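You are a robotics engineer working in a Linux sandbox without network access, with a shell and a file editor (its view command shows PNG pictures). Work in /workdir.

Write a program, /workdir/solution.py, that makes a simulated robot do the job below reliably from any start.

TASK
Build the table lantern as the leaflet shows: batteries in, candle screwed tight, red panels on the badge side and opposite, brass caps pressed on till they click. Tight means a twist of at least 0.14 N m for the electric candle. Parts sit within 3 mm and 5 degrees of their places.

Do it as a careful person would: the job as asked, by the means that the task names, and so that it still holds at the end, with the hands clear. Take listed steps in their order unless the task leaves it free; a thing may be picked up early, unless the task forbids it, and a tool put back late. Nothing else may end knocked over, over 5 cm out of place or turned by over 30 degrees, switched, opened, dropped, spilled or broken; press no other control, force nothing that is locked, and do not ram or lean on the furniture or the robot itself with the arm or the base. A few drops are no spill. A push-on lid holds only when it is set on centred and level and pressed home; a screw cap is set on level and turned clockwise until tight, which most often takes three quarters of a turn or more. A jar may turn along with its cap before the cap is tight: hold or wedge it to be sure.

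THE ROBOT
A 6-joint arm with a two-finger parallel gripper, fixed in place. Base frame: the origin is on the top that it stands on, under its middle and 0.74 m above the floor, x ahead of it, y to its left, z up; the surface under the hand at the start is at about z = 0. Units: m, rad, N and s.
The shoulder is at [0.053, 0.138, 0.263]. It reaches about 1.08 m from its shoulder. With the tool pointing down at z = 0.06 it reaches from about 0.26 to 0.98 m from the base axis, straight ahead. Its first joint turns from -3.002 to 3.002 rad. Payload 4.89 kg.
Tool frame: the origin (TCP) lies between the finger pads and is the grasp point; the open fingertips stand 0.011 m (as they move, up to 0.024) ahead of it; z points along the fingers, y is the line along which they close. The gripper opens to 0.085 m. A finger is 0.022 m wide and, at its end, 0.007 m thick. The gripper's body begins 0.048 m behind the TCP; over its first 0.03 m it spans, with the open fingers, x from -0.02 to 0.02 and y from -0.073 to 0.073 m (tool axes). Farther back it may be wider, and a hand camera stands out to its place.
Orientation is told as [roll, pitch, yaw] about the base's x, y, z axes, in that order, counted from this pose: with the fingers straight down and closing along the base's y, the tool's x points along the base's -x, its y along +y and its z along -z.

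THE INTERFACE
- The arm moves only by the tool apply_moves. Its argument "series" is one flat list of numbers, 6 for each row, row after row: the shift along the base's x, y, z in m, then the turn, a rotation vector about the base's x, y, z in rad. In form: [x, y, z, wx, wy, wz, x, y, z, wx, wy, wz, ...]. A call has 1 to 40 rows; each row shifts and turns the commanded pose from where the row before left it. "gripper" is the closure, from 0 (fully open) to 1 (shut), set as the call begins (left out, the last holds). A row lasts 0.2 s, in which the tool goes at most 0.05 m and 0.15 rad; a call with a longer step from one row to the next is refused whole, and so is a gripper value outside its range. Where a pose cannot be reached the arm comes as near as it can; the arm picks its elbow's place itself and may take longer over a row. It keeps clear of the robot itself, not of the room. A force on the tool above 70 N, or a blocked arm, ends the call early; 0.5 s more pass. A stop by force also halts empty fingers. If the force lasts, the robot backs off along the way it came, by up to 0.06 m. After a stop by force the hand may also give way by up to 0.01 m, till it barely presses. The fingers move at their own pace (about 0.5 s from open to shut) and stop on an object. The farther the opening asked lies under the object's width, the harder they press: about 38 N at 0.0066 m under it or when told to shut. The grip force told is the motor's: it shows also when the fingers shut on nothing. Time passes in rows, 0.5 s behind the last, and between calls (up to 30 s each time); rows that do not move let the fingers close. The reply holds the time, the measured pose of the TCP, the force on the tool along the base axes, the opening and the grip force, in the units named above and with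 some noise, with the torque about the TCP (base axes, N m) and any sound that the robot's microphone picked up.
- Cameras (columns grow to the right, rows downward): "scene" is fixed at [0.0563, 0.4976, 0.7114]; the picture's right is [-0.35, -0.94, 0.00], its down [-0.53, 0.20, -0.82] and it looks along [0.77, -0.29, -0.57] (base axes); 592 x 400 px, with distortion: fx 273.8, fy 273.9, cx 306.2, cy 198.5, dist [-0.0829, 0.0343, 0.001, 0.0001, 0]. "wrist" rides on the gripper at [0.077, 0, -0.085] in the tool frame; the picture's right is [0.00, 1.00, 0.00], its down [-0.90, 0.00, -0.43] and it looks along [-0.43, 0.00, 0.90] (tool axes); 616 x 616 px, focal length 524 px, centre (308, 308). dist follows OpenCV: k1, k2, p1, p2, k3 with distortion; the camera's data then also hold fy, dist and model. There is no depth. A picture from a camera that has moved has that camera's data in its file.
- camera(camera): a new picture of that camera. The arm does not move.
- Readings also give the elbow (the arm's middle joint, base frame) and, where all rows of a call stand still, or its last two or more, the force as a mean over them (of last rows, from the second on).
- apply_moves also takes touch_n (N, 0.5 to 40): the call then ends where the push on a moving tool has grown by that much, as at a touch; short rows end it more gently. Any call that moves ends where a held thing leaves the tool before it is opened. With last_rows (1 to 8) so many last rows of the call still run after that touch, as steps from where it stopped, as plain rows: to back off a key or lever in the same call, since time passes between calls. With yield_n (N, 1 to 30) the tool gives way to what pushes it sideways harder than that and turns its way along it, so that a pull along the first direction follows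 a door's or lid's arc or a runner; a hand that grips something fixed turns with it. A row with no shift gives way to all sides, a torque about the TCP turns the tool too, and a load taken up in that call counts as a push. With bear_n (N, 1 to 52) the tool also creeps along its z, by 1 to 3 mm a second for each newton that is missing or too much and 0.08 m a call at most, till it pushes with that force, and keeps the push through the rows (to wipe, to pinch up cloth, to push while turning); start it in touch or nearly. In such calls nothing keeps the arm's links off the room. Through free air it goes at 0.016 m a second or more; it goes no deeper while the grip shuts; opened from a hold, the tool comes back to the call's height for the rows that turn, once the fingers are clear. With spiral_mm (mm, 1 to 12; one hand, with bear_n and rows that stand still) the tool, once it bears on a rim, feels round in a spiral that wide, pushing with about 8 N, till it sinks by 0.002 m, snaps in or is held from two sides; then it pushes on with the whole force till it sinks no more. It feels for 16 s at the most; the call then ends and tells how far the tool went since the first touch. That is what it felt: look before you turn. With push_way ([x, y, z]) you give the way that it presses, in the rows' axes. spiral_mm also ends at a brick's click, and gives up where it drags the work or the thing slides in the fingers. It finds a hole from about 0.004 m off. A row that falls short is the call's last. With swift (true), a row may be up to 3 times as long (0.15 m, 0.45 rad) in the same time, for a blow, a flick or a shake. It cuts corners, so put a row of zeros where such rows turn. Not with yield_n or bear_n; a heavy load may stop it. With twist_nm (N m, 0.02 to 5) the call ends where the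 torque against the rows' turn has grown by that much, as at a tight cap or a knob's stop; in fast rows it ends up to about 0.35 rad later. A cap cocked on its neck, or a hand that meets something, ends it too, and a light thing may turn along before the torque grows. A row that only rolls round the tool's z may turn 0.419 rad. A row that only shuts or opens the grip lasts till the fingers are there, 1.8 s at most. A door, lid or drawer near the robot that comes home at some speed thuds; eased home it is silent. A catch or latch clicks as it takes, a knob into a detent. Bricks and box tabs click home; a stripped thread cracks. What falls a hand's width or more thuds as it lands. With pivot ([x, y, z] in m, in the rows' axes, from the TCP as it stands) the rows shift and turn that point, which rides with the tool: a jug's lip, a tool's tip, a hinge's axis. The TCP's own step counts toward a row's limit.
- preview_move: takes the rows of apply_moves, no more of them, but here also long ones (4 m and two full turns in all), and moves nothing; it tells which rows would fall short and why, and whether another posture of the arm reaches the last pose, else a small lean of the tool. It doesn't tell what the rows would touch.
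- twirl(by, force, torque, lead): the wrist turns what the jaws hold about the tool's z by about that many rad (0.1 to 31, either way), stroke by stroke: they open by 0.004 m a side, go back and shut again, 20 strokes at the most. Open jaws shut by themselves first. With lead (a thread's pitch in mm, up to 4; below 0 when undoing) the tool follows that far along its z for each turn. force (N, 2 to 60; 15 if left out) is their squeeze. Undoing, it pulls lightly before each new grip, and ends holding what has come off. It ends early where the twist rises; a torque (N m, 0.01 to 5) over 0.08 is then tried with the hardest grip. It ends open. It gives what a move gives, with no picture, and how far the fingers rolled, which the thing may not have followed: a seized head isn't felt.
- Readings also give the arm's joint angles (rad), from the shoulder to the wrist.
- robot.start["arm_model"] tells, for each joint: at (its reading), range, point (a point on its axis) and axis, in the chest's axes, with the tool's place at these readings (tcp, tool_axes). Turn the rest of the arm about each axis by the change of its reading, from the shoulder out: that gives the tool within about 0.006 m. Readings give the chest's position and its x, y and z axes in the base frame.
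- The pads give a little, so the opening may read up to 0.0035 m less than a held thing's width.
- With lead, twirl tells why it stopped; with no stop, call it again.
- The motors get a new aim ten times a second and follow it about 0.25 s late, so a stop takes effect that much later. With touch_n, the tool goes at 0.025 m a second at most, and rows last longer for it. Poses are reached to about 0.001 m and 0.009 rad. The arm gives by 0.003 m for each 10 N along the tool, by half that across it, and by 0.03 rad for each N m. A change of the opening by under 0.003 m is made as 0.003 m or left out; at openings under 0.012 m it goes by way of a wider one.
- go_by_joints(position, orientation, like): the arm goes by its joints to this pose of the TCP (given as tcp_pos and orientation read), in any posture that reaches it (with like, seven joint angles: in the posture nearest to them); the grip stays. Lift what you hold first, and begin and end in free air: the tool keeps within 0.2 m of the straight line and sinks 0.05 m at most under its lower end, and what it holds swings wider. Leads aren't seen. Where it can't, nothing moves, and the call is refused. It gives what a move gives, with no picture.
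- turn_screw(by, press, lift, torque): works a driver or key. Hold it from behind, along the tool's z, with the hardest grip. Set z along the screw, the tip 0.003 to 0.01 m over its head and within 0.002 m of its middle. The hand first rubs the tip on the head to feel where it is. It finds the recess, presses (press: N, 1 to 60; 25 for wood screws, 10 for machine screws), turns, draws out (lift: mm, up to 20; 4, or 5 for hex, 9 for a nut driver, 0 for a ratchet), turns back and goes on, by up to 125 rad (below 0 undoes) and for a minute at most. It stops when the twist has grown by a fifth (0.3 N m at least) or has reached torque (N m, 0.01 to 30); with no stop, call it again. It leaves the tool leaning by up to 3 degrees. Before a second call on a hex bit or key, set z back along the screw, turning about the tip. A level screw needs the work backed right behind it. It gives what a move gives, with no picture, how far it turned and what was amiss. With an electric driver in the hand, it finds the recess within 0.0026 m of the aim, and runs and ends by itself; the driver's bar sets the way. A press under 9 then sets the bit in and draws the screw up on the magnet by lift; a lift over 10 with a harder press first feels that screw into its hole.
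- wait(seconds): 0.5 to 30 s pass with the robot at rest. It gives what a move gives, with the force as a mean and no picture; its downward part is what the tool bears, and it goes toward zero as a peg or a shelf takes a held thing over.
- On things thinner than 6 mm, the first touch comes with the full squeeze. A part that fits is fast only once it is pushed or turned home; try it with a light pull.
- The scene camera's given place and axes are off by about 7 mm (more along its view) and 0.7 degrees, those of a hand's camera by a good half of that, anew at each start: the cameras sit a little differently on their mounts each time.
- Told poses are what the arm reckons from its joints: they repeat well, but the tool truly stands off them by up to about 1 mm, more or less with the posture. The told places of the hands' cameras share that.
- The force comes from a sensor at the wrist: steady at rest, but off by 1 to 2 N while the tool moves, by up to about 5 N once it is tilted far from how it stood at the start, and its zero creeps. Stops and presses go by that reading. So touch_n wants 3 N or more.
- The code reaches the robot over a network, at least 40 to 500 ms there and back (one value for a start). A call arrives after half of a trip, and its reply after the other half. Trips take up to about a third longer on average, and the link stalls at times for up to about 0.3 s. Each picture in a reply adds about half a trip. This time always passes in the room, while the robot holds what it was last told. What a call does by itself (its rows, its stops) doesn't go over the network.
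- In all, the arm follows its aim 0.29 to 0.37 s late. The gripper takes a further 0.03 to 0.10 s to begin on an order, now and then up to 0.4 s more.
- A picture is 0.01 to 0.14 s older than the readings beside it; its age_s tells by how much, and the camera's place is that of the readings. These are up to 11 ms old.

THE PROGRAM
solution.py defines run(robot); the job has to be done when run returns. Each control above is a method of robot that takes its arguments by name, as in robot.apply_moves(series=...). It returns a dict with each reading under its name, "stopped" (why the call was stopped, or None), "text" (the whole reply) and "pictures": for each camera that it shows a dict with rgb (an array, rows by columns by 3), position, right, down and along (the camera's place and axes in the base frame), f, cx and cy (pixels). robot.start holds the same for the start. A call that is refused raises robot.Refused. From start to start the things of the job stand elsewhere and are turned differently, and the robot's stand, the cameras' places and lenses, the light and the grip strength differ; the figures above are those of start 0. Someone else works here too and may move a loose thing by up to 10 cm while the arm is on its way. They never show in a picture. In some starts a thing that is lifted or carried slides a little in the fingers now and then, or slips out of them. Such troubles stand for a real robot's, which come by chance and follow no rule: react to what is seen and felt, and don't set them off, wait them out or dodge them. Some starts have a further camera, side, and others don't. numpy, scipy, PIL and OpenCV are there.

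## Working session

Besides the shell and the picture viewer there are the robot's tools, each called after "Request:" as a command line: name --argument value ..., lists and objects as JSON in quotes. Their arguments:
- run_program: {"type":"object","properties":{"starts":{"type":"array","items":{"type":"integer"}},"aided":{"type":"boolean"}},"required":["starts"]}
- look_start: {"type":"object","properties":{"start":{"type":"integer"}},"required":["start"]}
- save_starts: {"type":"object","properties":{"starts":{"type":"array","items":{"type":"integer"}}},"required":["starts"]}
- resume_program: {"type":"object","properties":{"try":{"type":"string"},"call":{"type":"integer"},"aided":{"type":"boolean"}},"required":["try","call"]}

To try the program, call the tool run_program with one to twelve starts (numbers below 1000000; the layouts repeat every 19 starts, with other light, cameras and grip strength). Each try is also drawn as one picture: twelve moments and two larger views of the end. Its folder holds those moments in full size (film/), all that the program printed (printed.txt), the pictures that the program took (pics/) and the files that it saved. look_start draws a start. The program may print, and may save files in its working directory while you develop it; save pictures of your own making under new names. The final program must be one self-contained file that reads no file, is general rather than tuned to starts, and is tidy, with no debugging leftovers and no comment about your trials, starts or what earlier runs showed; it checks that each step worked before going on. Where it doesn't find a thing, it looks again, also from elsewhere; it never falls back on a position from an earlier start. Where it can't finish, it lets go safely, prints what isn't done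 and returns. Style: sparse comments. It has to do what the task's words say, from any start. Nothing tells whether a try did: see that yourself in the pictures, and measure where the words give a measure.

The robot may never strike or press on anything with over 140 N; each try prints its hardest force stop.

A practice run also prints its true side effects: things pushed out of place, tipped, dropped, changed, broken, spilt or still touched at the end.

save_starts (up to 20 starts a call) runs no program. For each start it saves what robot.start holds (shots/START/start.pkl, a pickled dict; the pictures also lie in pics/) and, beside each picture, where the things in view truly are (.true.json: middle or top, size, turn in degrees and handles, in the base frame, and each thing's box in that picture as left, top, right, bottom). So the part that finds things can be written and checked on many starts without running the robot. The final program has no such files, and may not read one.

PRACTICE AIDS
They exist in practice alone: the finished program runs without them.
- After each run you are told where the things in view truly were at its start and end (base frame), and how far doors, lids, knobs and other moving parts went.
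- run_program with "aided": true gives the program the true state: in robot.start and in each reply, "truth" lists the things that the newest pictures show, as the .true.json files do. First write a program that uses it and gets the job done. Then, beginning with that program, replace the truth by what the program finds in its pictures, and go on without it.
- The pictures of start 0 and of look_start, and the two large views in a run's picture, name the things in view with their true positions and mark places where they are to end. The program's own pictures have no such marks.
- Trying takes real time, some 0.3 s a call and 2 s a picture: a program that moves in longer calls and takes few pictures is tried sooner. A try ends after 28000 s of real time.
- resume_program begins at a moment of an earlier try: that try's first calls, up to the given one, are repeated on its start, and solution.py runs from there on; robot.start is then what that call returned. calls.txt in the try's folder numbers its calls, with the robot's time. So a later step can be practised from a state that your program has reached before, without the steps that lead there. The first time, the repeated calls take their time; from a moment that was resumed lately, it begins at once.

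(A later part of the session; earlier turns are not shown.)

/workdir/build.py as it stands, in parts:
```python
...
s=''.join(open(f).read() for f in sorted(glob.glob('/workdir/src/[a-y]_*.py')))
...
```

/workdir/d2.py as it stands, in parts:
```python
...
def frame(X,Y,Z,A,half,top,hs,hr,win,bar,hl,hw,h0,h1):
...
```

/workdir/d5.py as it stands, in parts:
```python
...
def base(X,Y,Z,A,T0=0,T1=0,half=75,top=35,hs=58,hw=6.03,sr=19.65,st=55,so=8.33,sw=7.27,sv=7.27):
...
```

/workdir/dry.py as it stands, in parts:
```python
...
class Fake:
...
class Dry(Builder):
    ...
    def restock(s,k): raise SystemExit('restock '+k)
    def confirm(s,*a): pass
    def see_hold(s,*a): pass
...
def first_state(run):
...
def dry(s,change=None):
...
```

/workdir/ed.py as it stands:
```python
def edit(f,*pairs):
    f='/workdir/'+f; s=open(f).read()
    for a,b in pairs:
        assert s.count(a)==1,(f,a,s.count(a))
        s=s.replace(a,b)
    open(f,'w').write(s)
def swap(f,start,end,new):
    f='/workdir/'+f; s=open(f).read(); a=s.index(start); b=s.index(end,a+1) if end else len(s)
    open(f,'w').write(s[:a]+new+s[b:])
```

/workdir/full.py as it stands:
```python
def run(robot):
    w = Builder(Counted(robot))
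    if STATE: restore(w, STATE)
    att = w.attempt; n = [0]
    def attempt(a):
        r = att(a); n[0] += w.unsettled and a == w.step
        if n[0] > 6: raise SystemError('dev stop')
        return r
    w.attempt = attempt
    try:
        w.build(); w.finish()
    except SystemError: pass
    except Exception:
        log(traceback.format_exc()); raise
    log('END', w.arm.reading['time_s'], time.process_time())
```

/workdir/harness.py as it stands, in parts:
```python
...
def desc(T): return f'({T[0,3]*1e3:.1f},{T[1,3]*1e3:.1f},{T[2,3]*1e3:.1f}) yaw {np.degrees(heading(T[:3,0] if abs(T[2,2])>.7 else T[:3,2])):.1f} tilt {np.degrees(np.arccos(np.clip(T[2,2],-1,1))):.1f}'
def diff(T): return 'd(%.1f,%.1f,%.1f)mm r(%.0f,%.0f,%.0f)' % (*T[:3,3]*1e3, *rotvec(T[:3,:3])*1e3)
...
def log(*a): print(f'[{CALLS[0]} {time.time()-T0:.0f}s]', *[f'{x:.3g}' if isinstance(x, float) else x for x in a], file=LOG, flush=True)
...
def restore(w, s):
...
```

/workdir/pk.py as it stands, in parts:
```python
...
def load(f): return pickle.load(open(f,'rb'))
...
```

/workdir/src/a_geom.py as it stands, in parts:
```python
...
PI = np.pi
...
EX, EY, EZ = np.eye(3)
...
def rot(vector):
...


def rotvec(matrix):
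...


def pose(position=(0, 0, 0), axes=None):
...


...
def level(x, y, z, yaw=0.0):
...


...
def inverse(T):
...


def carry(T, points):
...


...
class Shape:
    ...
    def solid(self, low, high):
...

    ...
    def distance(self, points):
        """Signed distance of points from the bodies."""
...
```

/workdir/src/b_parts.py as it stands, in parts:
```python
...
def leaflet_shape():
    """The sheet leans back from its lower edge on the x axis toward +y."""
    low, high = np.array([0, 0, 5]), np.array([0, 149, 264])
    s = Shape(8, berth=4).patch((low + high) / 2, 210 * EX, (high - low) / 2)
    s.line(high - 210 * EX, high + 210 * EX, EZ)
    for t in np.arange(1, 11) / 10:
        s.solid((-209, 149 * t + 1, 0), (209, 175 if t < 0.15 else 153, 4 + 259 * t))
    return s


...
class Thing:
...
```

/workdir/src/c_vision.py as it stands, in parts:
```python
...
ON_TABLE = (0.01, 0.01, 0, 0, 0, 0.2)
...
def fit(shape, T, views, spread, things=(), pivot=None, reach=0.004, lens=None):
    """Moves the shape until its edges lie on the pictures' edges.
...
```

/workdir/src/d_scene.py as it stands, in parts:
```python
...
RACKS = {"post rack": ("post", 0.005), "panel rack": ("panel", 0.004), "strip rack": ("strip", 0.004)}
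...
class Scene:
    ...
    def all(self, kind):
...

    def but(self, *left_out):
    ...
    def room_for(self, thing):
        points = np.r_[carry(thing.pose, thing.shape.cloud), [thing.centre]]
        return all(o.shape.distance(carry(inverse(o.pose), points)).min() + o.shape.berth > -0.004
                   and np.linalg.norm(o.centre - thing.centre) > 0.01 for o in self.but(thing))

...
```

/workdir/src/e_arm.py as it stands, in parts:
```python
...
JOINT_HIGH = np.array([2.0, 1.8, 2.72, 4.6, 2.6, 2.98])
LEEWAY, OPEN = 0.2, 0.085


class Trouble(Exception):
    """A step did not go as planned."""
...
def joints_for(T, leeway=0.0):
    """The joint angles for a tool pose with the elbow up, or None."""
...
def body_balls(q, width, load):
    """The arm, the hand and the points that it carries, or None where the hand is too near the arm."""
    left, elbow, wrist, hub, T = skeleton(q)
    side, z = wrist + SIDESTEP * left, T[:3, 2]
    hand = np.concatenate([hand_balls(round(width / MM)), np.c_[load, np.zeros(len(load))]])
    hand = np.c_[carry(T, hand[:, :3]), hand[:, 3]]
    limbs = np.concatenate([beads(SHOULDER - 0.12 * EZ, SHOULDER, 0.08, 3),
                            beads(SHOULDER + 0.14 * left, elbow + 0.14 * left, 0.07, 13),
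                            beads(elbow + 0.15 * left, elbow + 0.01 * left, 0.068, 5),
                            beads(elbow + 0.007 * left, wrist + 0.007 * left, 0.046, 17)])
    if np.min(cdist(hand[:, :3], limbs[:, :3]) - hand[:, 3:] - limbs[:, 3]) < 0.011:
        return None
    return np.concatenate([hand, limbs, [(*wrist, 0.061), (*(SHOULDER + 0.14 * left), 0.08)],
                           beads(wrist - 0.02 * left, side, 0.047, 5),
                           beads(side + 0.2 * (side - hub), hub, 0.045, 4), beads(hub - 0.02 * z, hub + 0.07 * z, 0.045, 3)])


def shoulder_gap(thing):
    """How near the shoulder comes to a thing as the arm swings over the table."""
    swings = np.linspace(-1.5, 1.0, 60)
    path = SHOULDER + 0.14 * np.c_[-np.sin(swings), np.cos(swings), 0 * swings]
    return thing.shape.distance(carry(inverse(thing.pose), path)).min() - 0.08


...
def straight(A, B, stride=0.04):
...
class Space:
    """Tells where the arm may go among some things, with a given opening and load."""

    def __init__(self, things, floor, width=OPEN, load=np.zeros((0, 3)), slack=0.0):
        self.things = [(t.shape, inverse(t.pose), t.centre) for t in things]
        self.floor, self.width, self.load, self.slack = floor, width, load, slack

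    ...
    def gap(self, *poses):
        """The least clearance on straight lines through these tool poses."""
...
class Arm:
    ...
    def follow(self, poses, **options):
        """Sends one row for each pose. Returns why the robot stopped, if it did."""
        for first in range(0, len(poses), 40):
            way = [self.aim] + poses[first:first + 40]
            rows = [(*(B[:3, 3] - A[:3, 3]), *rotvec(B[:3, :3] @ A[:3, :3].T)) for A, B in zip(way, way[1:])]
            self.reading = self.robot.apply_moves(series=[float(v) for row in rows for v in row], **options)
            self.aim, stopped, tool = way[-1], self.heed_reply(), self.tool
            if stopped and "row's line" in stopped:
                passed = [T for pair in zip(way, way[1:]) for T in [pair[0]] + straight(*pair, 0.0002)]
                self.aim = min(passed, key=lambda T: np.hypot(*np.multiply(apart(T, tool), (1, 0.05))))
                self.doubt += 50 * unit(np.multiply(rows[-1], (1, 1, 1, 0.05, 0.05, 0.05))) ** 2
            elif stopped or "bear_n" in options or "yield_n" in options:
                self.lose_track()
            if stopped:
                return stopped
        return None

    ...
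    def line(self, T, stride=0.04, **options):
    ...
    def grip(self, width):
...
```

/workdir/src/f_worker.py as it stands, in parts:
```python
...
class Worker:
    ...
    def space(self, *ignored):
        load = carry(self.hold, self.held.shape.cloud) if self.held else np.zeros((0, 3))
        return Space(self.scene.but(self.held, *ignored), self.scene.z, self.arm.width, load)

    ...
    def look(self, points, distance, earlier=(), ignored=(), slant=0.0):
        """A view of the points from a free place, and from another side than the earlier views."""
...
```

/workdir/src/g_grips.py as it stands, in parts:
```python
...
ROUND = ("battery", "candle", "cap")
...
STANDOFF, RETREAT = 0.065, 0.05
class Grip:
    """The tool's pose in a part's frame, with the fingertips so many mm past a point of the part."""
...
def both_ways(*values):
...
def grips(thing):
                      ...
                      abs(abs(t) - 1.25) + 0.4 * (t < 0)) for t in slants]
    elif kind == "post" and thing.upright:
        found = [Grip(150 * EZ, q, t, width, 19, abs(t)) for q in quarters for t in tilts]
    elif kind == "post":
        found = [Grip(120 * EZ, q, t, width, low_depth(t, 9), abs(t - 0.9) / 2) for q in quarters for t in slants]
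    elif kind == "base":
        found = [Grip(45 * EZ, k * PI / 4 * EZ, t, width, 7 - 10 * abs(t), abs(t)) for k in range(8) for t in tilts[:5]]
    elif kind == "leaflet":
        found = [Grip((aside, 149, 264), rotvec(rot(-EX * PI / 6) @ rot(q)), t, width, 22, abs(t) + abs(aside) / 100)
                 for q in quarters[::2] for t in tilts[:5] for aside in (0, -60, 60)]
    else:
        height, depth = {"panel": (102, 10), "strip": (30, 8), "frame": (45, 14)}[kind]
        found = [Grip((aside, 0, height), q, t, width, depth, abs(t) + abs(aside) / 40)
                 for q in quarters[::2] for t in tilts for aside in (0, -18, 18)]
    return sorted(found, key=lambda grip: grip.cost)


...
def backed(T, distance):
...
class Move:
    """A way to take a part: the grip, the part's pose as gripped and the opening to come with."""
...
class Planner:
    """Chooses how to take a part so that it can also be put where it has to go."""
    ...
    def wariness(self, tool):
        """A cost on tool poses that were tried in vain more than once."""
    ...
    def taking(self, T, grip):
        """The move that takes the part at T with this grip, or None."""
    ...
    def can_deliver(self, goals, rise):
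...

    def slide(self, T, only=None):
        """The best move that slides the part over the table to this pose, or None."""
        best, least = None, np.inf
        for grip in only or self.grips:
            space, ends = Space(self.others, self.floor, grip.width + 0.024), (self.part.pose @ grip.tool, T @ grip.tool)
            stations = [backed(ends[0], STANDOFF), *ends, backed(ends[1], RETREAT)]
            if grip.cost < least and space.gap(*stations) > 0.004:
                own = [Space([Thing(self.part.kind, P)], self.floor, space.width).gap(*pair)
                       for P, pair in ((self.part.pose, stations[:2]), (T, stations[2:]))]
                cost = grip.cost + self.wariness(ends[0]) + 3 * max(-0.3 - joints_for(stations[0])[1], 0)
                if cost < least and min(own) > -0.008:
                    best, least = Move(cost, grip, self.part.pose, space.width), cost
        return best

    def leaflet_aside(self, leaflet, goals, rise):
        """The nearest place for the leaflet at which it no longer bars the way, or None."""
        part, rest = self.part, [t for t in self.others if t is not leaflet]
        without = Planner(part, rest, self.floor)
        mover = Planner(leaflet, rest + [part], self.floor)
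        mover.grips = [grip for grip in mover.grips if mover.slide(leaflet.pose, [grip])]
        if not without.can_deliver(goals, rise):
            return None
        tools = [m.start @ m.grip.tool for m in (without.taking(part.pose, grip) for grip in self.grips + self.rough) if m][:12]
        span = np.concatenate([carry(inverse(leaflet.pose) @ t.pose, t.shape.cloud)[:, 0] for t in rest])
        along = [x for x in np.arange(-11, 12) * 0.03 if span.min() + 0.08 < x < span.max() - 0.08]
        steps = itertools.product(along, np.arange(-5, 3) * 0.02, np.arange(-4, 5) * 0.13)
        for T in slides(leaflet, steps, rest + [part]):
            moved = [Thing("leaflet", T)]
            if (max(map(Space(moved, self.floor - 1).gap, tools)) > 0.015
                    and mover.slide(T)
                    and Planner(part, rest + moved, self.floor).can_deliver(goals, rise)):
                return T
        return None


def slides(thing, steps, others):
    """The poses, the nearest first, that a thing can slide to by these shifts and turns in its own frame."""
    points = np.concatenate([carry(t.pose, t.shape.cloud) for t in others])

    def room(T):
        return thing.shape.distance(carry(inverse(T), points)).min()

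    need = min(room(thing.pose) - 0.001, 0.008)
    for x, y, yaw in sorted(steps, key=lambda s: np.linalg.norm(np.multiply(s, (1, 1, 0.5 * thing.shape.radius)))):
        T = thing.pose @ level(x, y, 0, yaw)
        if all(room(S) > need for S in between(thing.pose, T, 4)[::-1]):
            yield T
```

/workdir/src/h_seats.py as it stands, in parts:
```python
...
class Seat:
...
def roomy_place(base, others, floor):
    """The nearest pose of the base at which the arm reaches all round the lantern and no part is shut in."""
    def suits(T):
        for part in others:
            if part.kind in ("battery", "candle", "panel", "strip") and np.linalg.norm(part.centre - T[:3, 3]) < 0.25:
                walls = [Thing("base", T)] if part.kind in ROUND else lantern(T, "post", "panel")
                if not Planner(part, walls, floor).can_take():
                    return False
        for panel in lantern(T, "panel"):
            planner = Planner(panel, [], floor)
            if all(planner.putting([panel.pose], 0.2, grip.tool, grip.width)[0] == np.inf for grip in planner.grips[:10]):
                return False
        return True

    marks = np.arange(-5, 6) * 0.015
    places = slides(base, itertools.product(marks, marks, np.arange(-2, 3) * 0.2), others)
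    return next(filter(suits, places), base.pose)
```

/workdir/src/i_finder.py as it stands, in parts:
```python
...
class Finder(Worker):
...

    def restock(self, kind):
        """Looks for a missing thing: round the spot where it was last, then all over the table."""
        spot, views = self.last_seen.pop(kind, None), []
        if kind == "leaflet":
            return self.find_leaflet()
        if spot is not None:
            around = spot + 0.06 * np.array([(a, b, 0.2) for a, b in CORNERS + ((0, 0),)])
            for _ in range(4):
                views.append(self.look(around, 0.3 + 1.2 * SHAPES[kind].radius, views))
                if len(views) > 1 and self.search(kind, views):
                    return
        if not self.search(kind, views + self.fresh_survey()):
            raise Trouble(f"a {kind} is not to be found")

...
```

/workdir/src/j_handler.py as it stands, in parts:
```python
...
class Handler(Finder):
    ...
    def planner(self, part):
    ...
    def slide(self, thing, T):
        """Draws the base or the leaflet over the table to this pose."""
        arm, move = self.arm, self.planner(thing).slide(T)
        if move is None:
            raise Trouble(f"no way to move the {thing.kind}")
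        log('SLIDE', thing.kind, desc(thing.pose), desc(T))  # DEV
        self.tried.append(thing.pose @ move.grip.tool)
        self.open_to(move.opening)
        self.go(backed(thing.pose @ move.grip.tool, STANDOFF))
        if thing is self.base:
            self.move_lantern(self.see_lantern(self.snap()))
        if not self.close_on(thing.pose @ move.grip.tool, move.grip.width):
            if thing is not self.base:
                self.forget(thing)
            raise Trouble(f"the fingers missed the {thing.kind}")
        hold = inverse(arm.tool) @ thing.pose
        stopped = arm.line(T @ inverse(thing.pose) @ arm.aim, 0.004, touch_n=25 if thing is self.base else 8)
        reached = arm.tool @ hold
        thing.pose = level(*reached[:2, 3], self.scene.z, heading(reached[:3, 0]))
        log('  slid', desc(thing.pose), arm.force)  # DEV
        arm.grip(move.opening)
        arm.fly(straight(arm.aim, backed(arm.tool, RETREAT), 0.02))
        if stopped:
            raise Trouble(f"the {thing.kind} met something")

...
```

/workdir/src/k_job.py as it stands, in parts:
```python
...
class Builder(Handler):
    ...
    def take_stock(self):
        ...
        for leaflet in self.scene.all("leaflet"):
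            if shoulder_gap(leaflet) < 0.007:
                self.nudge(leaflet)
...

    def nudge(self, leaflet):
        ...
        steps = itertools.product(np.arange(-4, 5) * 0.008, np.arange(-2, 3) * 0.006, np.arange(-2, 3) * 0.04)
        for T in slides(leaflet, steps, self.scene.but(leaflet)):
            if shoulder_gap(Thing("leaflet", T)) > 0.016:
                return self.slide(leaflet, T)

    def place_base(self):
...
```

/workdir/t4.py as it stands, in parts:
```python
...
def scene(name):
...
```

```bash
cd /workdir && sed -n 1,215p src/c_vision.py
```

```text
# ---------------------------------------------------------------- vision

CHANCE = 0.3
ON_TABLE = (0.01, 0.01, 0, 0, 0, 0.2)


class Lens:
    """How the wrist camera truly sits, relative to its told place, and its colour cast."""

    def __init__(self):
        self.error = np.eye(4)
        self.cast = np.zeros(3, np.float32)


def told_pose(picture):
    u, _, v = np.linalg.svd(np.c_[picture["right"], picture["down"], picture["along"]])
    return pose(picture["position"], u @ v)


def gradients(image):
    return [cv2.Sobel(image, cv2.CV_32F, *order, scale=1 / 8) for order in ((1, 0), (0, 1))]


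def edge_field(image, blur, floor):
    """Edge directions as doubled angles, with a length near 1 on any clear edge."""
    gx, gy = gradients(cv2.GaussianBlur(np.log(image + np.float32(15)), (0, 0), blur))
    xx, yy, xy = (gx * gx).sum(2), (gy * gy).sum(2), (gx * gy).sum(2)
    return np.dstack([xx - yy, 2 * xy]) / (xx + yy + floor ** 2)[..., None]


def sample(image, pixels):
    grid = np.asarray(pixels, np.float32)
    flat = grid.reshape(grid.shape[0], -1, 2)
    found = cv2.remap(image, flat, None, cv2.INTER_LINEAR, borderMode=cv2.BORDER_REPLICATE)
    return found.reshape(grid.shape[:-1] + image.shape[2:])


class View:
    def __init__(self, picture, lens, tool, width, load=()):
        self.rgb = np.ascontiguousarray(picture["rgb"], np.uint8)
        self.told, self.lens, self.tool, self.load = told_pose(picture), lens, tool, load
        self.hand = hand_shape(round(width / MM))
        self.focal = picture["f"]
        self.middle = np.array([picture["cx"], picture["cy"]]) - 0.5
        self.size = np.array(self.rgb.shape[1::-1])

    @property
    def pose(self):
        return self.told @ self.lens.error

    def smooth(self):
        return cv2.GaussianBlur(self.rgb.astype(np.float32), (0, 0), 0.7)

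    def slopes(self):
        return gradients(self.smooth)

    def field(self):
        return edge_field(self.rgb, 1.5, 0.04)

    def logs(self):
        return np.log(cv2.GaussianBlur(self.smooth, (0, 0), 0.8) + 6)

    @property
    def tints(self):
        """Log colours with the table's own colour taken out."""
        return self.logs - self.lens.cast

    def project(self, points):
        local = carry(inverse(self.pose), points)
        return local[..., :2] / np.maximum(local[..., 2:], 1e-3) * self.focal + self.middle

    def hit(self, pixel, z):
        T = self.pose
        ray = T[:3, :3] @ np.r_[(pixel - self.middle) / self.focal, 1]
        return T[:3, 3] + ray * (z - T[2, 3]) / min(ray[2], -1e-3)

    def sees(self, points, things=()):
        eye, pixels = self.pose[:3, 3], self.project(points)
        seen = np.all((pixels > 3) & (pixels < self.size - 4), axis=1)
        if seen.any():
            back, rest = inverse(self.tool), points[seen]
            behind_hand = self.hand.hides(carry(back, eye), carry(back, rest), 0.0012)
            seen[seen] = ~behind_hand & ~covered(eye, rest, [*things, *self.load])
        return seen

    def without_load(self):
        bare = copy.copy(self)
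        bare.load = ()
        return bare


def covered(eye, points, things):
    hidden = np.zeros(len(points), bool)
    middle = points.mean(0)
    sight, spread = middle - eye, np.linalg.norm(points - middle, axis=1).max()
    for thing in things:
        off = thing.centre - eye
        if np.linalg.norm(off - sight * np.clip(off @ sight / (sight @ sight), 0, 1)) < spread + thing.shape.radius:
            back = inverse(thing.pose)
            hidden |= thing.shape.hides(carry(back, eye), carry(back, points), 0.001)
    return hidden


def visible_edges(shape, T, view, things):
    """Edge points in the room, their pixels and their normals in the picture."""
    eye = carry(inverse(T), view.pose[:3, 3])
    points, tangents, facing = shape.outline(eye)
    keep = facing & ~shape.hides(eye, points, -0.0003)
    points, tangents = carry(T, points[keep]), tangents[keep] @ T[:3, :3].T
    keep = view.sees(points, things)
    points, tangents = points[keep], tangents[keep]
    pixels = view.project(points)
    along = unit(view.project(points + 1e-4 * tangents) - pixels)
    return points, pixels, along[:, ::-1] * (1, -1)


def likeness(shape, T, views, things, shifts):
    """A quick, tolerant measure of how well the pictures show the shape at each shift."""
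    total, count = np.zeros(len(shifts)), 10
    for view in views:
        points, _, n = visible_edges(shape, T, view, things)
        if len(points):
            field = sample(view.field, view.project(points + shifts[:, None]))
            total += np.sum(field * np.c_[n[:, 0] ** 2 - n[:, 1] ** 2, 2 * n[:, 0] * n[:, 1]], axis=(1, 2))
            count += len(points)
    return total / count


def likeliest(shape, poses, views, things, span=0.0, step=0.002, axes=(EX, EY)):
    """The poses, each shifted to suit the pictures, the best first."""
    marks = np.arange(-round(span / step), round(span / step) + 1) * step
    shifts = np.array(list(itertools.product(marks, repeat=len(axes)))) @ np.array(axes)
    scores = [likeness(shape, T, views, things, shifts) for T in poses]
    return [shifted(poses[k], shifts[scores[k].argmax()]) for k in np.argsort([-s.max() for s in scores])]


def tint_at(points, views, things):
    """The tints of all these points, from every view that shows them."""
    return np.concatenate([sample(v.tints, v.project(points))[v.sees(points, things)] for v in views])


def nearby_edges(view, pixels, normals, reach):
    """Offsets and weights of the picture's edges along each normal."""
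    steps = np.arange(-reach - 1, reach + 2)
    line = pixels[:, None] + normals[:, None] * steps[:, None]
    gx, gy = (sample(g, line) for g in view.slopes)
    nx, ny = normals[:, 0, None, None], normals[:, 1, None, None]
    across, along = np.linalg.norm(gx * nx + gy * ny, axis=2), np.linalg.norm(gx * ny - gy * nx, axis=2)
    a, b, c = across[:, :-2], across[:, 1:-1], across[:, 2:]
    contrast = b / (sample(view.smooth, line)[:, 1:-1].mean(2) + 30)
    peak = (b >= a) & (b > c) & (b > 1.6 * along[:, 1:-1]) & (contrast > 0.025)
    offsets = steps[1:-1] + np.where(peak, 0.5 * (a - c) / np.minimum(a - 2 * b + c, -1e-6), 0)
    return offsets, peak * contrast ** 2 / (contrast ** 2 + 0.06 ** 2)


class Fit:
    """A pose, the share of its edge points that the pictures bear out, and how far that is beyond chance."""

    def __init__(self, place, score, count):
        self.pose, self.score, self.count = place, score, count
        self.support = (score - CHANCE) * np.sqrt(count)


def fit(shape, T, views, spread, things=(), pivot=None, reach=0.004, lens=None):
    """Moves the shape until its edges lie on the pictures' edges.

    spread is the expected error along and about the axes of the pivot pose.
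    With a lens, the camera's mounting error is solved for as well.
    """
    if pivot is None:
        pivot = pose(carry(T, np.mean(shape.bounds, axis=0)))
    spread = np.r_[spread, [0.005] * 3 + [0.01] * 3] if lens else np.array(spread, float)
    moved = np.zeros(len(spread))
    for share in (1, 0.6, 0.35, 0.2, 0, 0):
        rows, offsets, weights, scales = [], [], [], []
        for view in views:
            points, pixels, normals = visible_edges(shape, T, view, things)
            if not len(points):
                continue
            C = view.pose
            local = carry(inverse(C), points)
            pull = np.c_[normals, -np.sum(normals * local[:, :2], axis=1) / local[:, 2]] * view.focal / local[:, 2:]
            pull = pull @ C[:3, :3].T
            frames = [(pivot, 1), (C, -1)] if lens else [(pivot, 1)]
            rows.append(np.hstack([s * np.c_[pull @ F[:3, :3], np.cross(points - F[:3, 3], pull) @ F[:3, :3]]
                                   for F, s in frames]) * spread)
            span = int(np.clip(share * reach * view.focal / np.median(local[:, 2]), 2, 30))
            for found, store in zip(nearby_edges(view, pixels, normals, span), (offsets, weights)):
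                store.append(np.pad(found, ((0, 0), (0, 61 - found.shape[1]))))
            scales.append(np.full(len(points), span))
        if sum(map(len, rows)) < 8:
            return Fit(T, 0.0, 0)
        J, offsets, weights, scales = map(np.concatenate, (rows, offsets, weights, scales))
        best = np.argsort(-weights, axis=1)[:, :5]
        offsets, weights = (np.take_along_axis(a, best, 1) for a in (offsets, weights))
        step, index = np.zeros(len(spread)), np.arange(len(J))
        for narrowing in (0.7, 0.6, 0.5, 0.4, 0.35, 0.35):
            width = scales * narrowing
            belief = weights * np.exp(-0.5 * ((offsets - (J @ step)[:, None]) / width[:, None]) ** 2)
            chosen = belief.argmax(1)
            w = belief[index, chosen] / (1 + width)
            step = np.linalg.solve((J.T * w) @ J + np.eye(len(step)), (J.T * w) @ offsets[index, chosen] - moved)
        moved += step
        step = step * spread
        after = pivot @ pose(step[:3], rot(step[3:6]))
        T, pivot = after @ inverse(pivot) @ T, after
        if lens:
            lens.error = lens.error @ pose(step[6:9], rot(step[9:]))
    return Fit(T, float(np.mean(np.max(weights * np.exp(-0.5 * (offsets / 1.1) ** 2), axis=1))), len(J))
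```

```bash
cd /workdir && python3 - <<'E'
from ed import *
swap('src/g_grips.py','    def leaflet_aside(self',None,'''    def leaflet_aside(self, leaflet, goals, rise):
        """The nearest place for the leaflet at which it no longer bars the way, or None."""
        part, rest = self.part, [t for t in self.others if t is not leaflet]
        without, mover = Planner(part, rest, self.floor), Planner(leaflet, rest + [part], self.floor)
        mover.grips = [grip for grip in mover.grips if mover.slide(leaflet.pose, [grip])]
        if not without.can_deliver(goals, rise):
            return None
        moves = [move for move in (without.taking(part.pose, grip) for grip in self.grips + self.rough) if move][:12]
        bodies = np.array([body_balls(joints_for(m.start @ m.grip.tool), moves[0].opening, NO_LOAD) for m in moves])

        def makes_way(T):
            gaps = leaflet.shape.distance(carry(inverse(T), bodies[..., :3].reshape(-1, 3))) - bodies[..., 3].ravel()
            return gaps.reshape(len(moves), -1).min(1).max() > 0.015

        steps = itertools.product(np.arange(-15, 16) * 0.03, np.arange(-12, 7) * 0.02, np.arange(-4, 5) * 0.12)
        for T in itertools.islice(slides(leaflet, steps, rest + [part], makes_way), 60):
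            if mover.slide(T) and Planner(part, rest + [Thing("leaflet", T)], self.floor).can_deliver(goals, rise):
                return T
        return None


def slides(thing, steps, others, suits):
    """The suitable poses, the nearest first, that a thing can slide to by these shifts and turns in its own frame.

    Its middle stays over the stretch of table that the large things take up.
    """
    points = np.concatenate([carry(t.pose, t.shape.cloud) for t in others])
    to_table = inverse(next((t for t in others if t.kind in RACKS), thing).pose)
    taken = np.concatenate([[thing.centre]] + [carry(t.pose, t.shape.cloud) for t in others if t.kind not in ROUND])
    low, high = (bound(carry(to_table, taken), axis=0) for bound in (np.min, np.max))

    def room(T):
        return thing.shape.distance(carry(inverse(T), points)).min()

    need = min(room(thing.pose) - 0.001, 0.008)
    for x, y, yaw in sorted(steps, key=lambda s: np.linalg.norm(np.multiply(s, (1, 1, 0.5 * thing.shape.radius)))):
        T = thing.pose @ level(x, y, 0, yaw)
        middle = carry(to_table, Thing(thing.kind, T).centre)
        if (np.all((low - 0.04 < middle) & (middle < high + 0.04)) and room(T) > need and suits(T)
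                and all(room(S) > need for S in straight(thing.pose, T, 0.012))):
            yield T
''')
edit('src/g_grips.py',("for t in tilts[:5] for aside in (0, -60, 60)]","for t in tilts[:5] for aside in [0] + both_ways(60, 120)]"))
edit('src/h_seats.py',('''    places = slides(base, itertools.product(marks, marks, np.arange(-2, 3) * 0.2), others)
    return next(filter(suits, places), base.pose)''','''    return next(slides(base, itertools.product(marks, marks, np.arange(-2, 3) * 0.2), others, suits), base.pose)'''))
edit('src/k_job.py',('''        for T in slides(leaflet, steps, self.scene.but(leaflet)):
            if shoulder_gap(Thing("leaflet", T)) > 0.016:
                return self.slide(leaflet, T)
''','''        for T in slides(leaflet, steps, self.scene.but(leaflet), lambda P: shoulder_gap(Thing("leaflet", P)) > 0.016):
            return self.slide(leaflet, T)
'''))
edit('src/e_arm.py',("load=np.zeros((0, 3))","load=NO_LOAD"),("LEEWAY, OPEN = 0.2, 0.085\n","LEEWAY, OPEN = 0.2, 0.085\nNO_LOAD = np.zeros((0, 3))\n"))
edit('src/f_worker.py',("else np.zeros((0, 3))","else NO_LOAD"))
edit('src/i_finder.py',('''    def restock(self, kind):''','''    def see_leaflet(self, leaflet):
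        """Corrects the leaflet's pose after it has been moved."""
        views = []
        with contextlib.suppress(Blocked):
            for end in (-0.12, 0.12):
                views.append(self.look(carry(leaflet.pose, [(end, 0.12, 0.21)]), 0.3, (), [leaflet]))
        found = fit(leaflet.shape, leaflet.pose, views, ON_TABLE, self.scene.but(leaflet), reach=0.012)
        log('  seen', diff(inverse(leaflet.pose) @ found.pose), found.score, found.count)  # DEV
        if found.support > 1:
            leaflet.pose = found.pose

    def restock(self, kind):'''))
edit('src/j_handler.py',('''        if stopped:
            raise Trouble(f"the {thing.kind} met something")''','''        if thing is not self.base:
            self.see_leaflet(thing)
        if stopped:
            raise Trouble(f"the {thing.kind} met something")'''))
edit('dry.py',("    def confirm(s,*a): pass","    def see_leaflet(s,*a): pass\n    def confirm(s,*a): pass"))
E
cat > t25.py <<'E'
from dry import *
print(dry(pickle.load(open('s44.pkl','rb'))))
E
export OMP_NUM_THREADS=1 OPENBLAS_NUM_THREADS=1; V=1 timeout 150 python3 t25.py 2>&1 | cut -c1-200 | uniq -f1
```

```text
7 SLIDE leaflet (477.7,-342.5,20.3) yaw 107.2 tilt 0.0 (453.1,-601.3,20.3) yaw 107.2 tilt 0.0
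7 TAKE strip (796.8,-712.5,24.4) yaw -180.0 tilt 1.1 1.4308463000162717 [-1.038   1.4601  0.3076  2.1168  1.072  -0.9544]
7 PUT 13 [-0.9074  0.7226  1.21    1.6004  1.0615 -2.1866]
8 SLIDE leaflet (453.1,-601.3,20.3) yaw 107.2 tilt 0.0 (477.7,-342.5,20.3) yaw 99.7 tilt 0.0
8 TAKE frame (798.5,-7.0,20.3) yaw 169.9 tilt 0.0 0.0 [-0.1919  0.8239  1.3869  2.2108  1.5708 -0.016 ]
8 PUT 15 [-0.6763  0.7111  1.0714  1.7825  1.5708  1.2733]
8s down 0 slide ['leaflet', 'leaflet'] q [-1.6 -0.2] {'restock cap': 1}
```

```bash
cd /workdir && python3 - <<'E'
from ed import *
edit('src/e_arm.py',('''def shoulder_gap(thing):
    """How near the shoulder comes to a thing as the arm swings over the table."""
    swings = np.linspace(-1.5, 1.0, 60)''','''def shoulder_gap(thing, swing=-1.3):
    """How near the shoulder comes to a thing as the arm swings from the left to this angle."""
    swings = np.linspace(1.0, swing, 60)'''))
edit('src/g_grips.py',('''                cost = grip.cost + self.wariness(ends[0]) + 3 * max(-0.3 - joints_for(stations[0])[1], 0)
                if cost < least and min(own) > -0.008:''','''                own += [shoulder_gap(Thing(self.part.kind, P), joints_for(end)[0]) - 0.014
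                        for P, end in ((self.part.pose, stations[0]), (T, stations[3]))]
                cost = grip.cost + self.wariness(ends[0]) + 3 * max(-0.3 - joints_for(stations[0])[1], 0)
                if cost < least and min(own) > -0.008:'''))
swap('src/g_grips.py','    def slide(self, T, only','    def leaflet_aside','''    def slide(self, T, only=None):
        """The best move that slides the part over the table to this pose, or None."""
        best, least = None, np.inf
        for grip in only or self.grips:
            space, ends = Space(self.others, self.floor, grip.width + 0.024), (self.part.pose @ grip.tool, T @ grip.tool)
            stations = [backed(ends[0], STANDOFF), *ends, backed(ends[1], STANDOFF)]
            if grip.cost < least and space.gap(*stations) > 0.004:
                cost = grip.cost + self.wariness(ends[0]) + 3 * max(-0.3 - joints_for(stations[0])[1], 0)
                if cost < least and all(self.clear_of_part(P, grip, space.width) for P in (self.part.pose, T)):
                    best, least = Move(cost, grip, self.part.pose, space.width), cost
        return best

    def clear_of_part(self, T, grip, opening):
        """Whether the arm can come to this grip on the part at T without meeting the part itself."""
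        part, standoff = Thing(self.part.kind, T), backed(T @ grip.tool, STANDOFF)
        return (Space([part], self.floor, opening).gap(standoff, T @ grip.tool) > -0.008
                and shoulder_gap(part, joints_for(standoff)[0]) > 0.006)

''')
E
export OMP_NUM_THREADS=1 OPENBLAS_NUM_THREADS=1; echo 026_start47 025_start38 025_start39 025_start40 025_start42 025_start43 025_start45 025_start46 026_start52 026_start53 026_start56 | V=1 xargs -n1 -P2 timeout 200 python3 dry.py 2>&1 | grep -vE "^[0-9]+ (PUT|PRESS|TAKE|DOWN)" | sed 's/tilt 0.0//g' | cut -c1-250 | uniq -f1
```

```text
Traceback (most recent call last):
  File "/workdir/dry.py", line 63, in <module>
    print(r,dry(first_state(r)),flush=True)
  File "/workdir/dry.py", line 52, in dry
    if shoulder_gap(L)<.007: w.nudge(L)
                             ~~~~~~~^^^
  File "/workdir/src/k_job.py", line 31, in nudge
    return self.slide(leaflet, T)
           ~~~~~~~~~~^^^^^^^^^^^^
  File "/workdir/src/j_handler.py", line 266, in slide
    raise Trouble(f"no way to move the {thing.kind}")
dev.Trouble: no way to move the leaflet
1 SLIDE leaflet (473.6,236.1,0.0) yaw 64.1  (489.4,255.0,0.0) yaw 61.8 
10 SLIDE leaflet (497.9,-420.0,20.0) yaw 92.2  (460.1,-481.5,20.0) yaw 112.8 
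11 SLIDE leaflet (460.1,-481.5,20.0) yaw 112.8  (497.9,-420.0,20.0) yaw 92.2 
025_start38 24s down 1 slide ['leaflet'] q [-1.2 -0.6] {'the lantern is built': 1}
025_start39 24s down 4 slide ['leaflet', 'leaflet'] q [-1.6 -0.1] {'the lantern is built': 1}
10 SLIDE leaflet (493.1,-372.5,20.7) yaw 85.7  (490.8,-402.4,20.7) yaw 58.2 
11 SLIDE leaflet (490.8,-402.4,20.7) yaw 58.2  (493.1,-372.5,20.7) yaw 85.7 
12 SLIDE leaflet (476.2,-200.5,20.0) yaw 103.4  (476.2,-200.5,20.0) yaw 96.5 
025_start40 18s down 1 slide ['leaflet', 'leaflet'] q [-1.6 -0.5] {'the lantern is built': 1}
18 SLIDE leaflet (476.2,-200.5,20.0) yaw 96.5  (439.9,-234.8,20.0) yaw 124.0 
21 SLIDE leaflet (439.9,-234.8,20.0) yaw 124.0  (476.2,-200.5,20.0) yaw 103.4 
025_start42 22s down 2 slide ['leaflet', 'leaflet', 'leaflet'] q [-1.6 -0.6] {'restock cap': 1}
8 SLIDE leaflet (476.2,-375.5,20.1) yaw 93.6  (436.3,-378.0,20.1) yaw 100.5 
9 SLIDE leaflet (436.3,-378.0,20.1) yaw 100.5  (476.2,-375.5,20.1) yaw 93.6 
17 SLIDE leaflet (462.7,-368.2,19.9) yaw 92.0  (576.3,-184.1,19.9) yaw 105.8 
025_start43 22s down 2 slide ['leaflet', 'leaflet'] q [-1.7 -0.3] {'the lantern is built': 1}
17 SLIDE leaflet (576.3,-184.1,19.9) yaw 105.8  (462.7,-368.2,19.9) yaw 92.0 
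025_start45 27s down 3 slide ['leaflet', 'leaflet'] q [-1.7 -0.4] {'the lantern is built': 1}
15 SLIDE leaflet (513.3,-421.1,19.8) yaw 84.2  (473.5,-417.1,19.8) yaw 63.6 
16 SLIDE leaflet (473.5,-417.1,19.8) yaw 63.6  (513.3,-421.1,19.8) yaw 84.2 
14 SLIDE leaflet (484.6,-328.2,20.1) yaw 96.7  (432.0,-394.8,20.1) yaw 124.2 
15 SLIDE leaflet (432.0,-394.8,20.1) yaw 124.2  (484.6,-328.2,20.1) yaw 96.7 
025_start46 27s down 3 slide ['leaflet', 'leaflet'] q [-1.6 -0.5] {'the lantern is built': 1}
026_start52 24s down 2 slide ['leaflet', 'leaflet'] q [-1.6 -0.3] {'the lantern is built': 1}
10 SLIDE leaflet (475.1,-340.9,19.2) yaw 80.5  (484.9,-403.4,19.2) yaw 59.9 
11 SLIDE leaflet (484.9,-403.4,19.2) yaw 59.9  (475.1,-340.9,19.2) yaw 80.5 
9 SLIDE leaflet (476.4,-260.0,19.2) yaw 86.2  (456.4,-258.7,19.2) yaw 93.0 
026_start53 26s down 1 slide ['leaflet', 'leaflet'] q [-1.6 -0.4] {'the lantern is built': 1}
25 SLIDE leaflet (456.4,-258.7,19.2) yaw 93.0  (421.3,-350.7,19.2) yaw 99.9 
27 SLIDE leaflet (421.3,-350.7,19.2) yaw 99.9  (476.4,-260.0,19.2) yaw 86.2 
026_start56 61s down 4 slide ['leaflet', 'leaflet', 'leaflet'] q [-1.8 -0.7] {'the lantern is built': 1}
```

```bash
cd /workdir && python3 - <<'E'
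from ed import *
edit('src/b_parts.py',("    s.line(high - 210 * EX, high + 210 * EX, EZ)\n","    s.line(high - 210 * EX, high + 210 * EX, EZ).solid((-209, 0, 0), (209, 175, 4))\n"))
edit('src/g_grips.py',('''        found = [Grip((aside, 149, 264), rotvec(rot(-EX * PI / 6) @ rot(q)), t, width, 22, abs(t) + abs(aside) / 100)
                 for q in quarters[::2] for t in tilts[:5] for aside in [0] + both_ways(60, 120)]''','''        leaning = {way: rotvec(rot(-EX * PI / 6) @ rot(q)) for way, q in zip((1, -1), quarters[::2])}
        found = [Grip((aside, 149, 264), frame, t, width, 22, abs(t) + abs(aside) / 100)
                 for frame in leaning.values() for t in tilts[:5] for aside in [0] + both_ways(60, 120)]
        found += [Grip((210 * way * np.sign(t), 139, 247), frame, t, width, 22, 2 + abs(t))
                  for way, frame in leaning.items() for t in both_ways(0.9, 1.3)]'''))
edit('src/k_job.py',('''            return self.slide(leaflet, T)

    def place''','''            if self.planner(leaflet).slide(T):
                return self.slide(leaflet, T)

    def place'''))
E
export OMP_NUM_THREADS=1 OPENBLAS_NUM_THREADS=1; echo 026_start47 025_start44 025_start45 | V=1 xargs -n1 -P2 timeout 200 python3 dry.py 2>&1 | grep -vE "^[0-9]+ (PUT|PRESS|TAKE|DOWN)" | sed 's/tilt 0.0//g' | cut -c1-250 | uniq -f1; python3 build.py full.py
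```

```text
7 SLIDE leaflet (477.7,-342.5,20.3) yaw 99.7  (477.7,-342.5,20.3) yaw 106.6 
24 SLIDE leaflet (477.7,-342.5,20.3) yaw 106.6  (441.9,-572.3,20.3) yaw 113.5 
25 SLIDE leaflet (441.9,-572.3,20.3) yaw 113.5  (477.7,-342.5,20.3) yaw 99.7 
025_start44 26s down 1 slide ['leaflet', 'leaflet', 'leaflet'] q [-1.6 -0.2] {'restock cap': 1}
21 SLIDE leaflet (462.7,-368.2,19.9) yaw 92.0  (432.2,-639.5,19.9) yaw 105.8 
47 SETBACK no battery can be reached
21 SLIDE leaflet (432.2,-639.5,19.9) yaw 105.8  (462.7,-368.2,19.9) yaw 92.0 
025_start45 33s down 3 slide ['leaflet', 'leaflet'] q [-1.7 -0.3] {'the lantern is built': 1}
63 SETBACK no battery can be reached
```

```bash
cd /workdir && cat > t22.py <<'E'
from dry import *
s=first_state('026_start47'); w=Dry(Fake(np.array(s['aim']))); restore(w,s)
for t in w.scene.things:
    if not t.racked: print(t.kind,desc(t.pose))
L=w.scene.all('leaflet')[0]; pl=w.planner(L); print([round(shoulder_gap(L,a),3) for a in np.arange(-1,-1.9,-.1)])
for g in pl.grips:
    T=L.pose@g.tool; sp=Space(pl.others,pl.floor,g.width+.024); q=joints_for(backed(T,STANDOFF),.5)
    if q is not None and (q[0]>-1.4 or g.cost>2) and q[5]>-1.5 and q[5]<1.7: print(round(g.cost,2), q.round(2), round(sp.gap(T),3), round(sp.gap(backed(T,STANDOFF)),3), round(Space([L],pl.floor,sp.width).gap(backed(T,STANDOFF),T),4),pl.clear_of_part(L.pose,g,.027))
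E
python3 t22.py
```

```text
base (686.6,-314.7,20.0) yaw -114.5 tilt 0.0
leaflet (460.0,-162.9,20.0) yaw 96.4 tilt 0.0
post rack (539.9,-64.7,20.0) yaw 90.1 tilt 0.0
panel rack (580.2,-580.3,20.0) yaw 89.9 tilt 0.0
strip rack (744.8,-579.7,20.0) yaw 90.0 tilt 0.0
frame (672.4,35.0,20.0) yaw 81.2 tilt 0.0
holder (789.9,-149.7,20.0) yaw 90.2 tilt 0.0
candle (701.9,-91.4,44.0) yaw -98.9 tilt 90.0
battery (822.2,-440.5,20.0) yaw 0.0 tilt 0.0
battery (815.4,-439.8,27.1) yaw -6.6 tilt 90.0
cap (804.8,-269.9,29.0) yaw 86.9 tilt 90.0
cap (570.0,-226.6,29.0) yaw -109.1 tilt 90.0
cap (528.9,102.1,29.0) yaw 127.1 tilt 90.0
cap (610.0,-213.8,29.0) yaw -7.3 tilt 90.0
[np.float64(0.033), np.float64(0.022), np.float64(0.013), np.float64(0.006), np.float64(0.003), np.float64(0.002), np.float64(0.002), np.float64(0.002), np.float64(0.002)]
2.9 [ 0.66 -0.47  2.53  1.79  2.55 -0.62] -1.0 -1.0 -1.0 False
2.9 [-1.44  0.56  1.28  0.88  1.24 -0.42] 0.04 0.04 -0.0154 False
3.3 [ 0.72 -0.01  2.31  1.21  2.62  0.11] -1.0 -1.0 -1.0 False
3.3 [-1.37  0.88  0.95  0.5   1.35 -0.49] 0.04 0.04 -0.0128 False
```

```bash
cd /workdir && python3 - <<'E'
from ed import *
swap('src/g_grips.py','        leaning = {way','    else:\n        height, depth','''        found = [Grip((aside, 149, 264), rotvec(rot(-EX * PI / 6) @ rot(q)), t, width, 22, abs(t) + abs(aside) / 100)
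                 for q in quarters[::2] for t in tilts[:5] for aside in [0] + both_ways(60, 120)]
''')
edit('src/e_arm.py',("0.14 * left), 0.08)]","0.14 * left), 0.076)]"),(".min() - 0.08\n",".min() - 0.076\n"))
edit('src/g_grips.py',("joints_for(standoff)[0]) > 0.006","joints_for(standoff)[0]) > 0.005"))
edit('src/k_job.py',("shoulder_gap(leaflet) < 0.007","shoulder_gap(leaflet) < 0.011"),("P)) > 0.016","P)) > 0.02"))
edit('src/d_scene.py',("        points = np.r_[carry(thing.pose, thing.shape.cloud), [thing.centre]]\n","""        spokes = carry(thing.pose, thing.shape.cloud) - thing.centre
        points = np.concatenate([thing.centre + share * spokes for share in (0, 0.35, 0.7, 1)])
"""))
edit('dry.py',("shoulder_gap(L)<.007","shoulder_gap(L)<.011"))
E
export OMP_NUM_THREADS=1 OPENBLAS_NUM_THREADS=1; echo 026_start47 | V=1 xargs -n1 -P2 timeout 100 python3 dry.py 2>&1 | grep -vE "^[0-9]+ (PUT|PRESS|TAKE|DOWN)" | sed 's/tilt 0.0//g' | cut -c1-250 | uniq -f1; python3 build.py full.py; sed -n '/def distance/,/^    def [a-z]/p' src/a_geom.py
```

```text
1 SLIDE leaflet (460.0,-162.9,20.0) yaw 96.4  (465.9,-162.2,20.0) yaw 94.1 
11 SLIDE leaflet (465.9,-162.2,20.0) yaw 94.1  (468.1,-192.1,20.0) yaw 114.8 
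20 SLIDE leaflet (468.1,-192.1,20.0) yaw 114.8  (449.9,-200.5,20.0) yaw 121.6 
24 SLIDE leaflet (449.9,-200.5,20.0) yaw 121.6  (465.9,-162.2,20.0) yaw 94.1 
026_start47 48s down 5 slide ['leaflet', 'leaflet', 'leaflet', 'leaflet'] q [-1.7 -0.9] {'the lantern is built': 1}
    def distance(self, points):
        """Signed distance of points from the bodies."""
        gaps = [np.maximum(low - points, points - high) for low, high in self.boxes]
        for z0, z1, radius in self.drums:
            gaps.append(np.c_[np.hypot(points[:, 0], points[:, 1]) - radius,
                              np.maximum(z0 - points[:, 2], points[:, 2] - z1)])
        each = [np.linalg.norm(np.maximum(g, 0), axis=1) + np.minimum(g.max(1), 0) for g in gaps]
        return np.min(each, axis=0) - self.berth

    def bounds(self):
```

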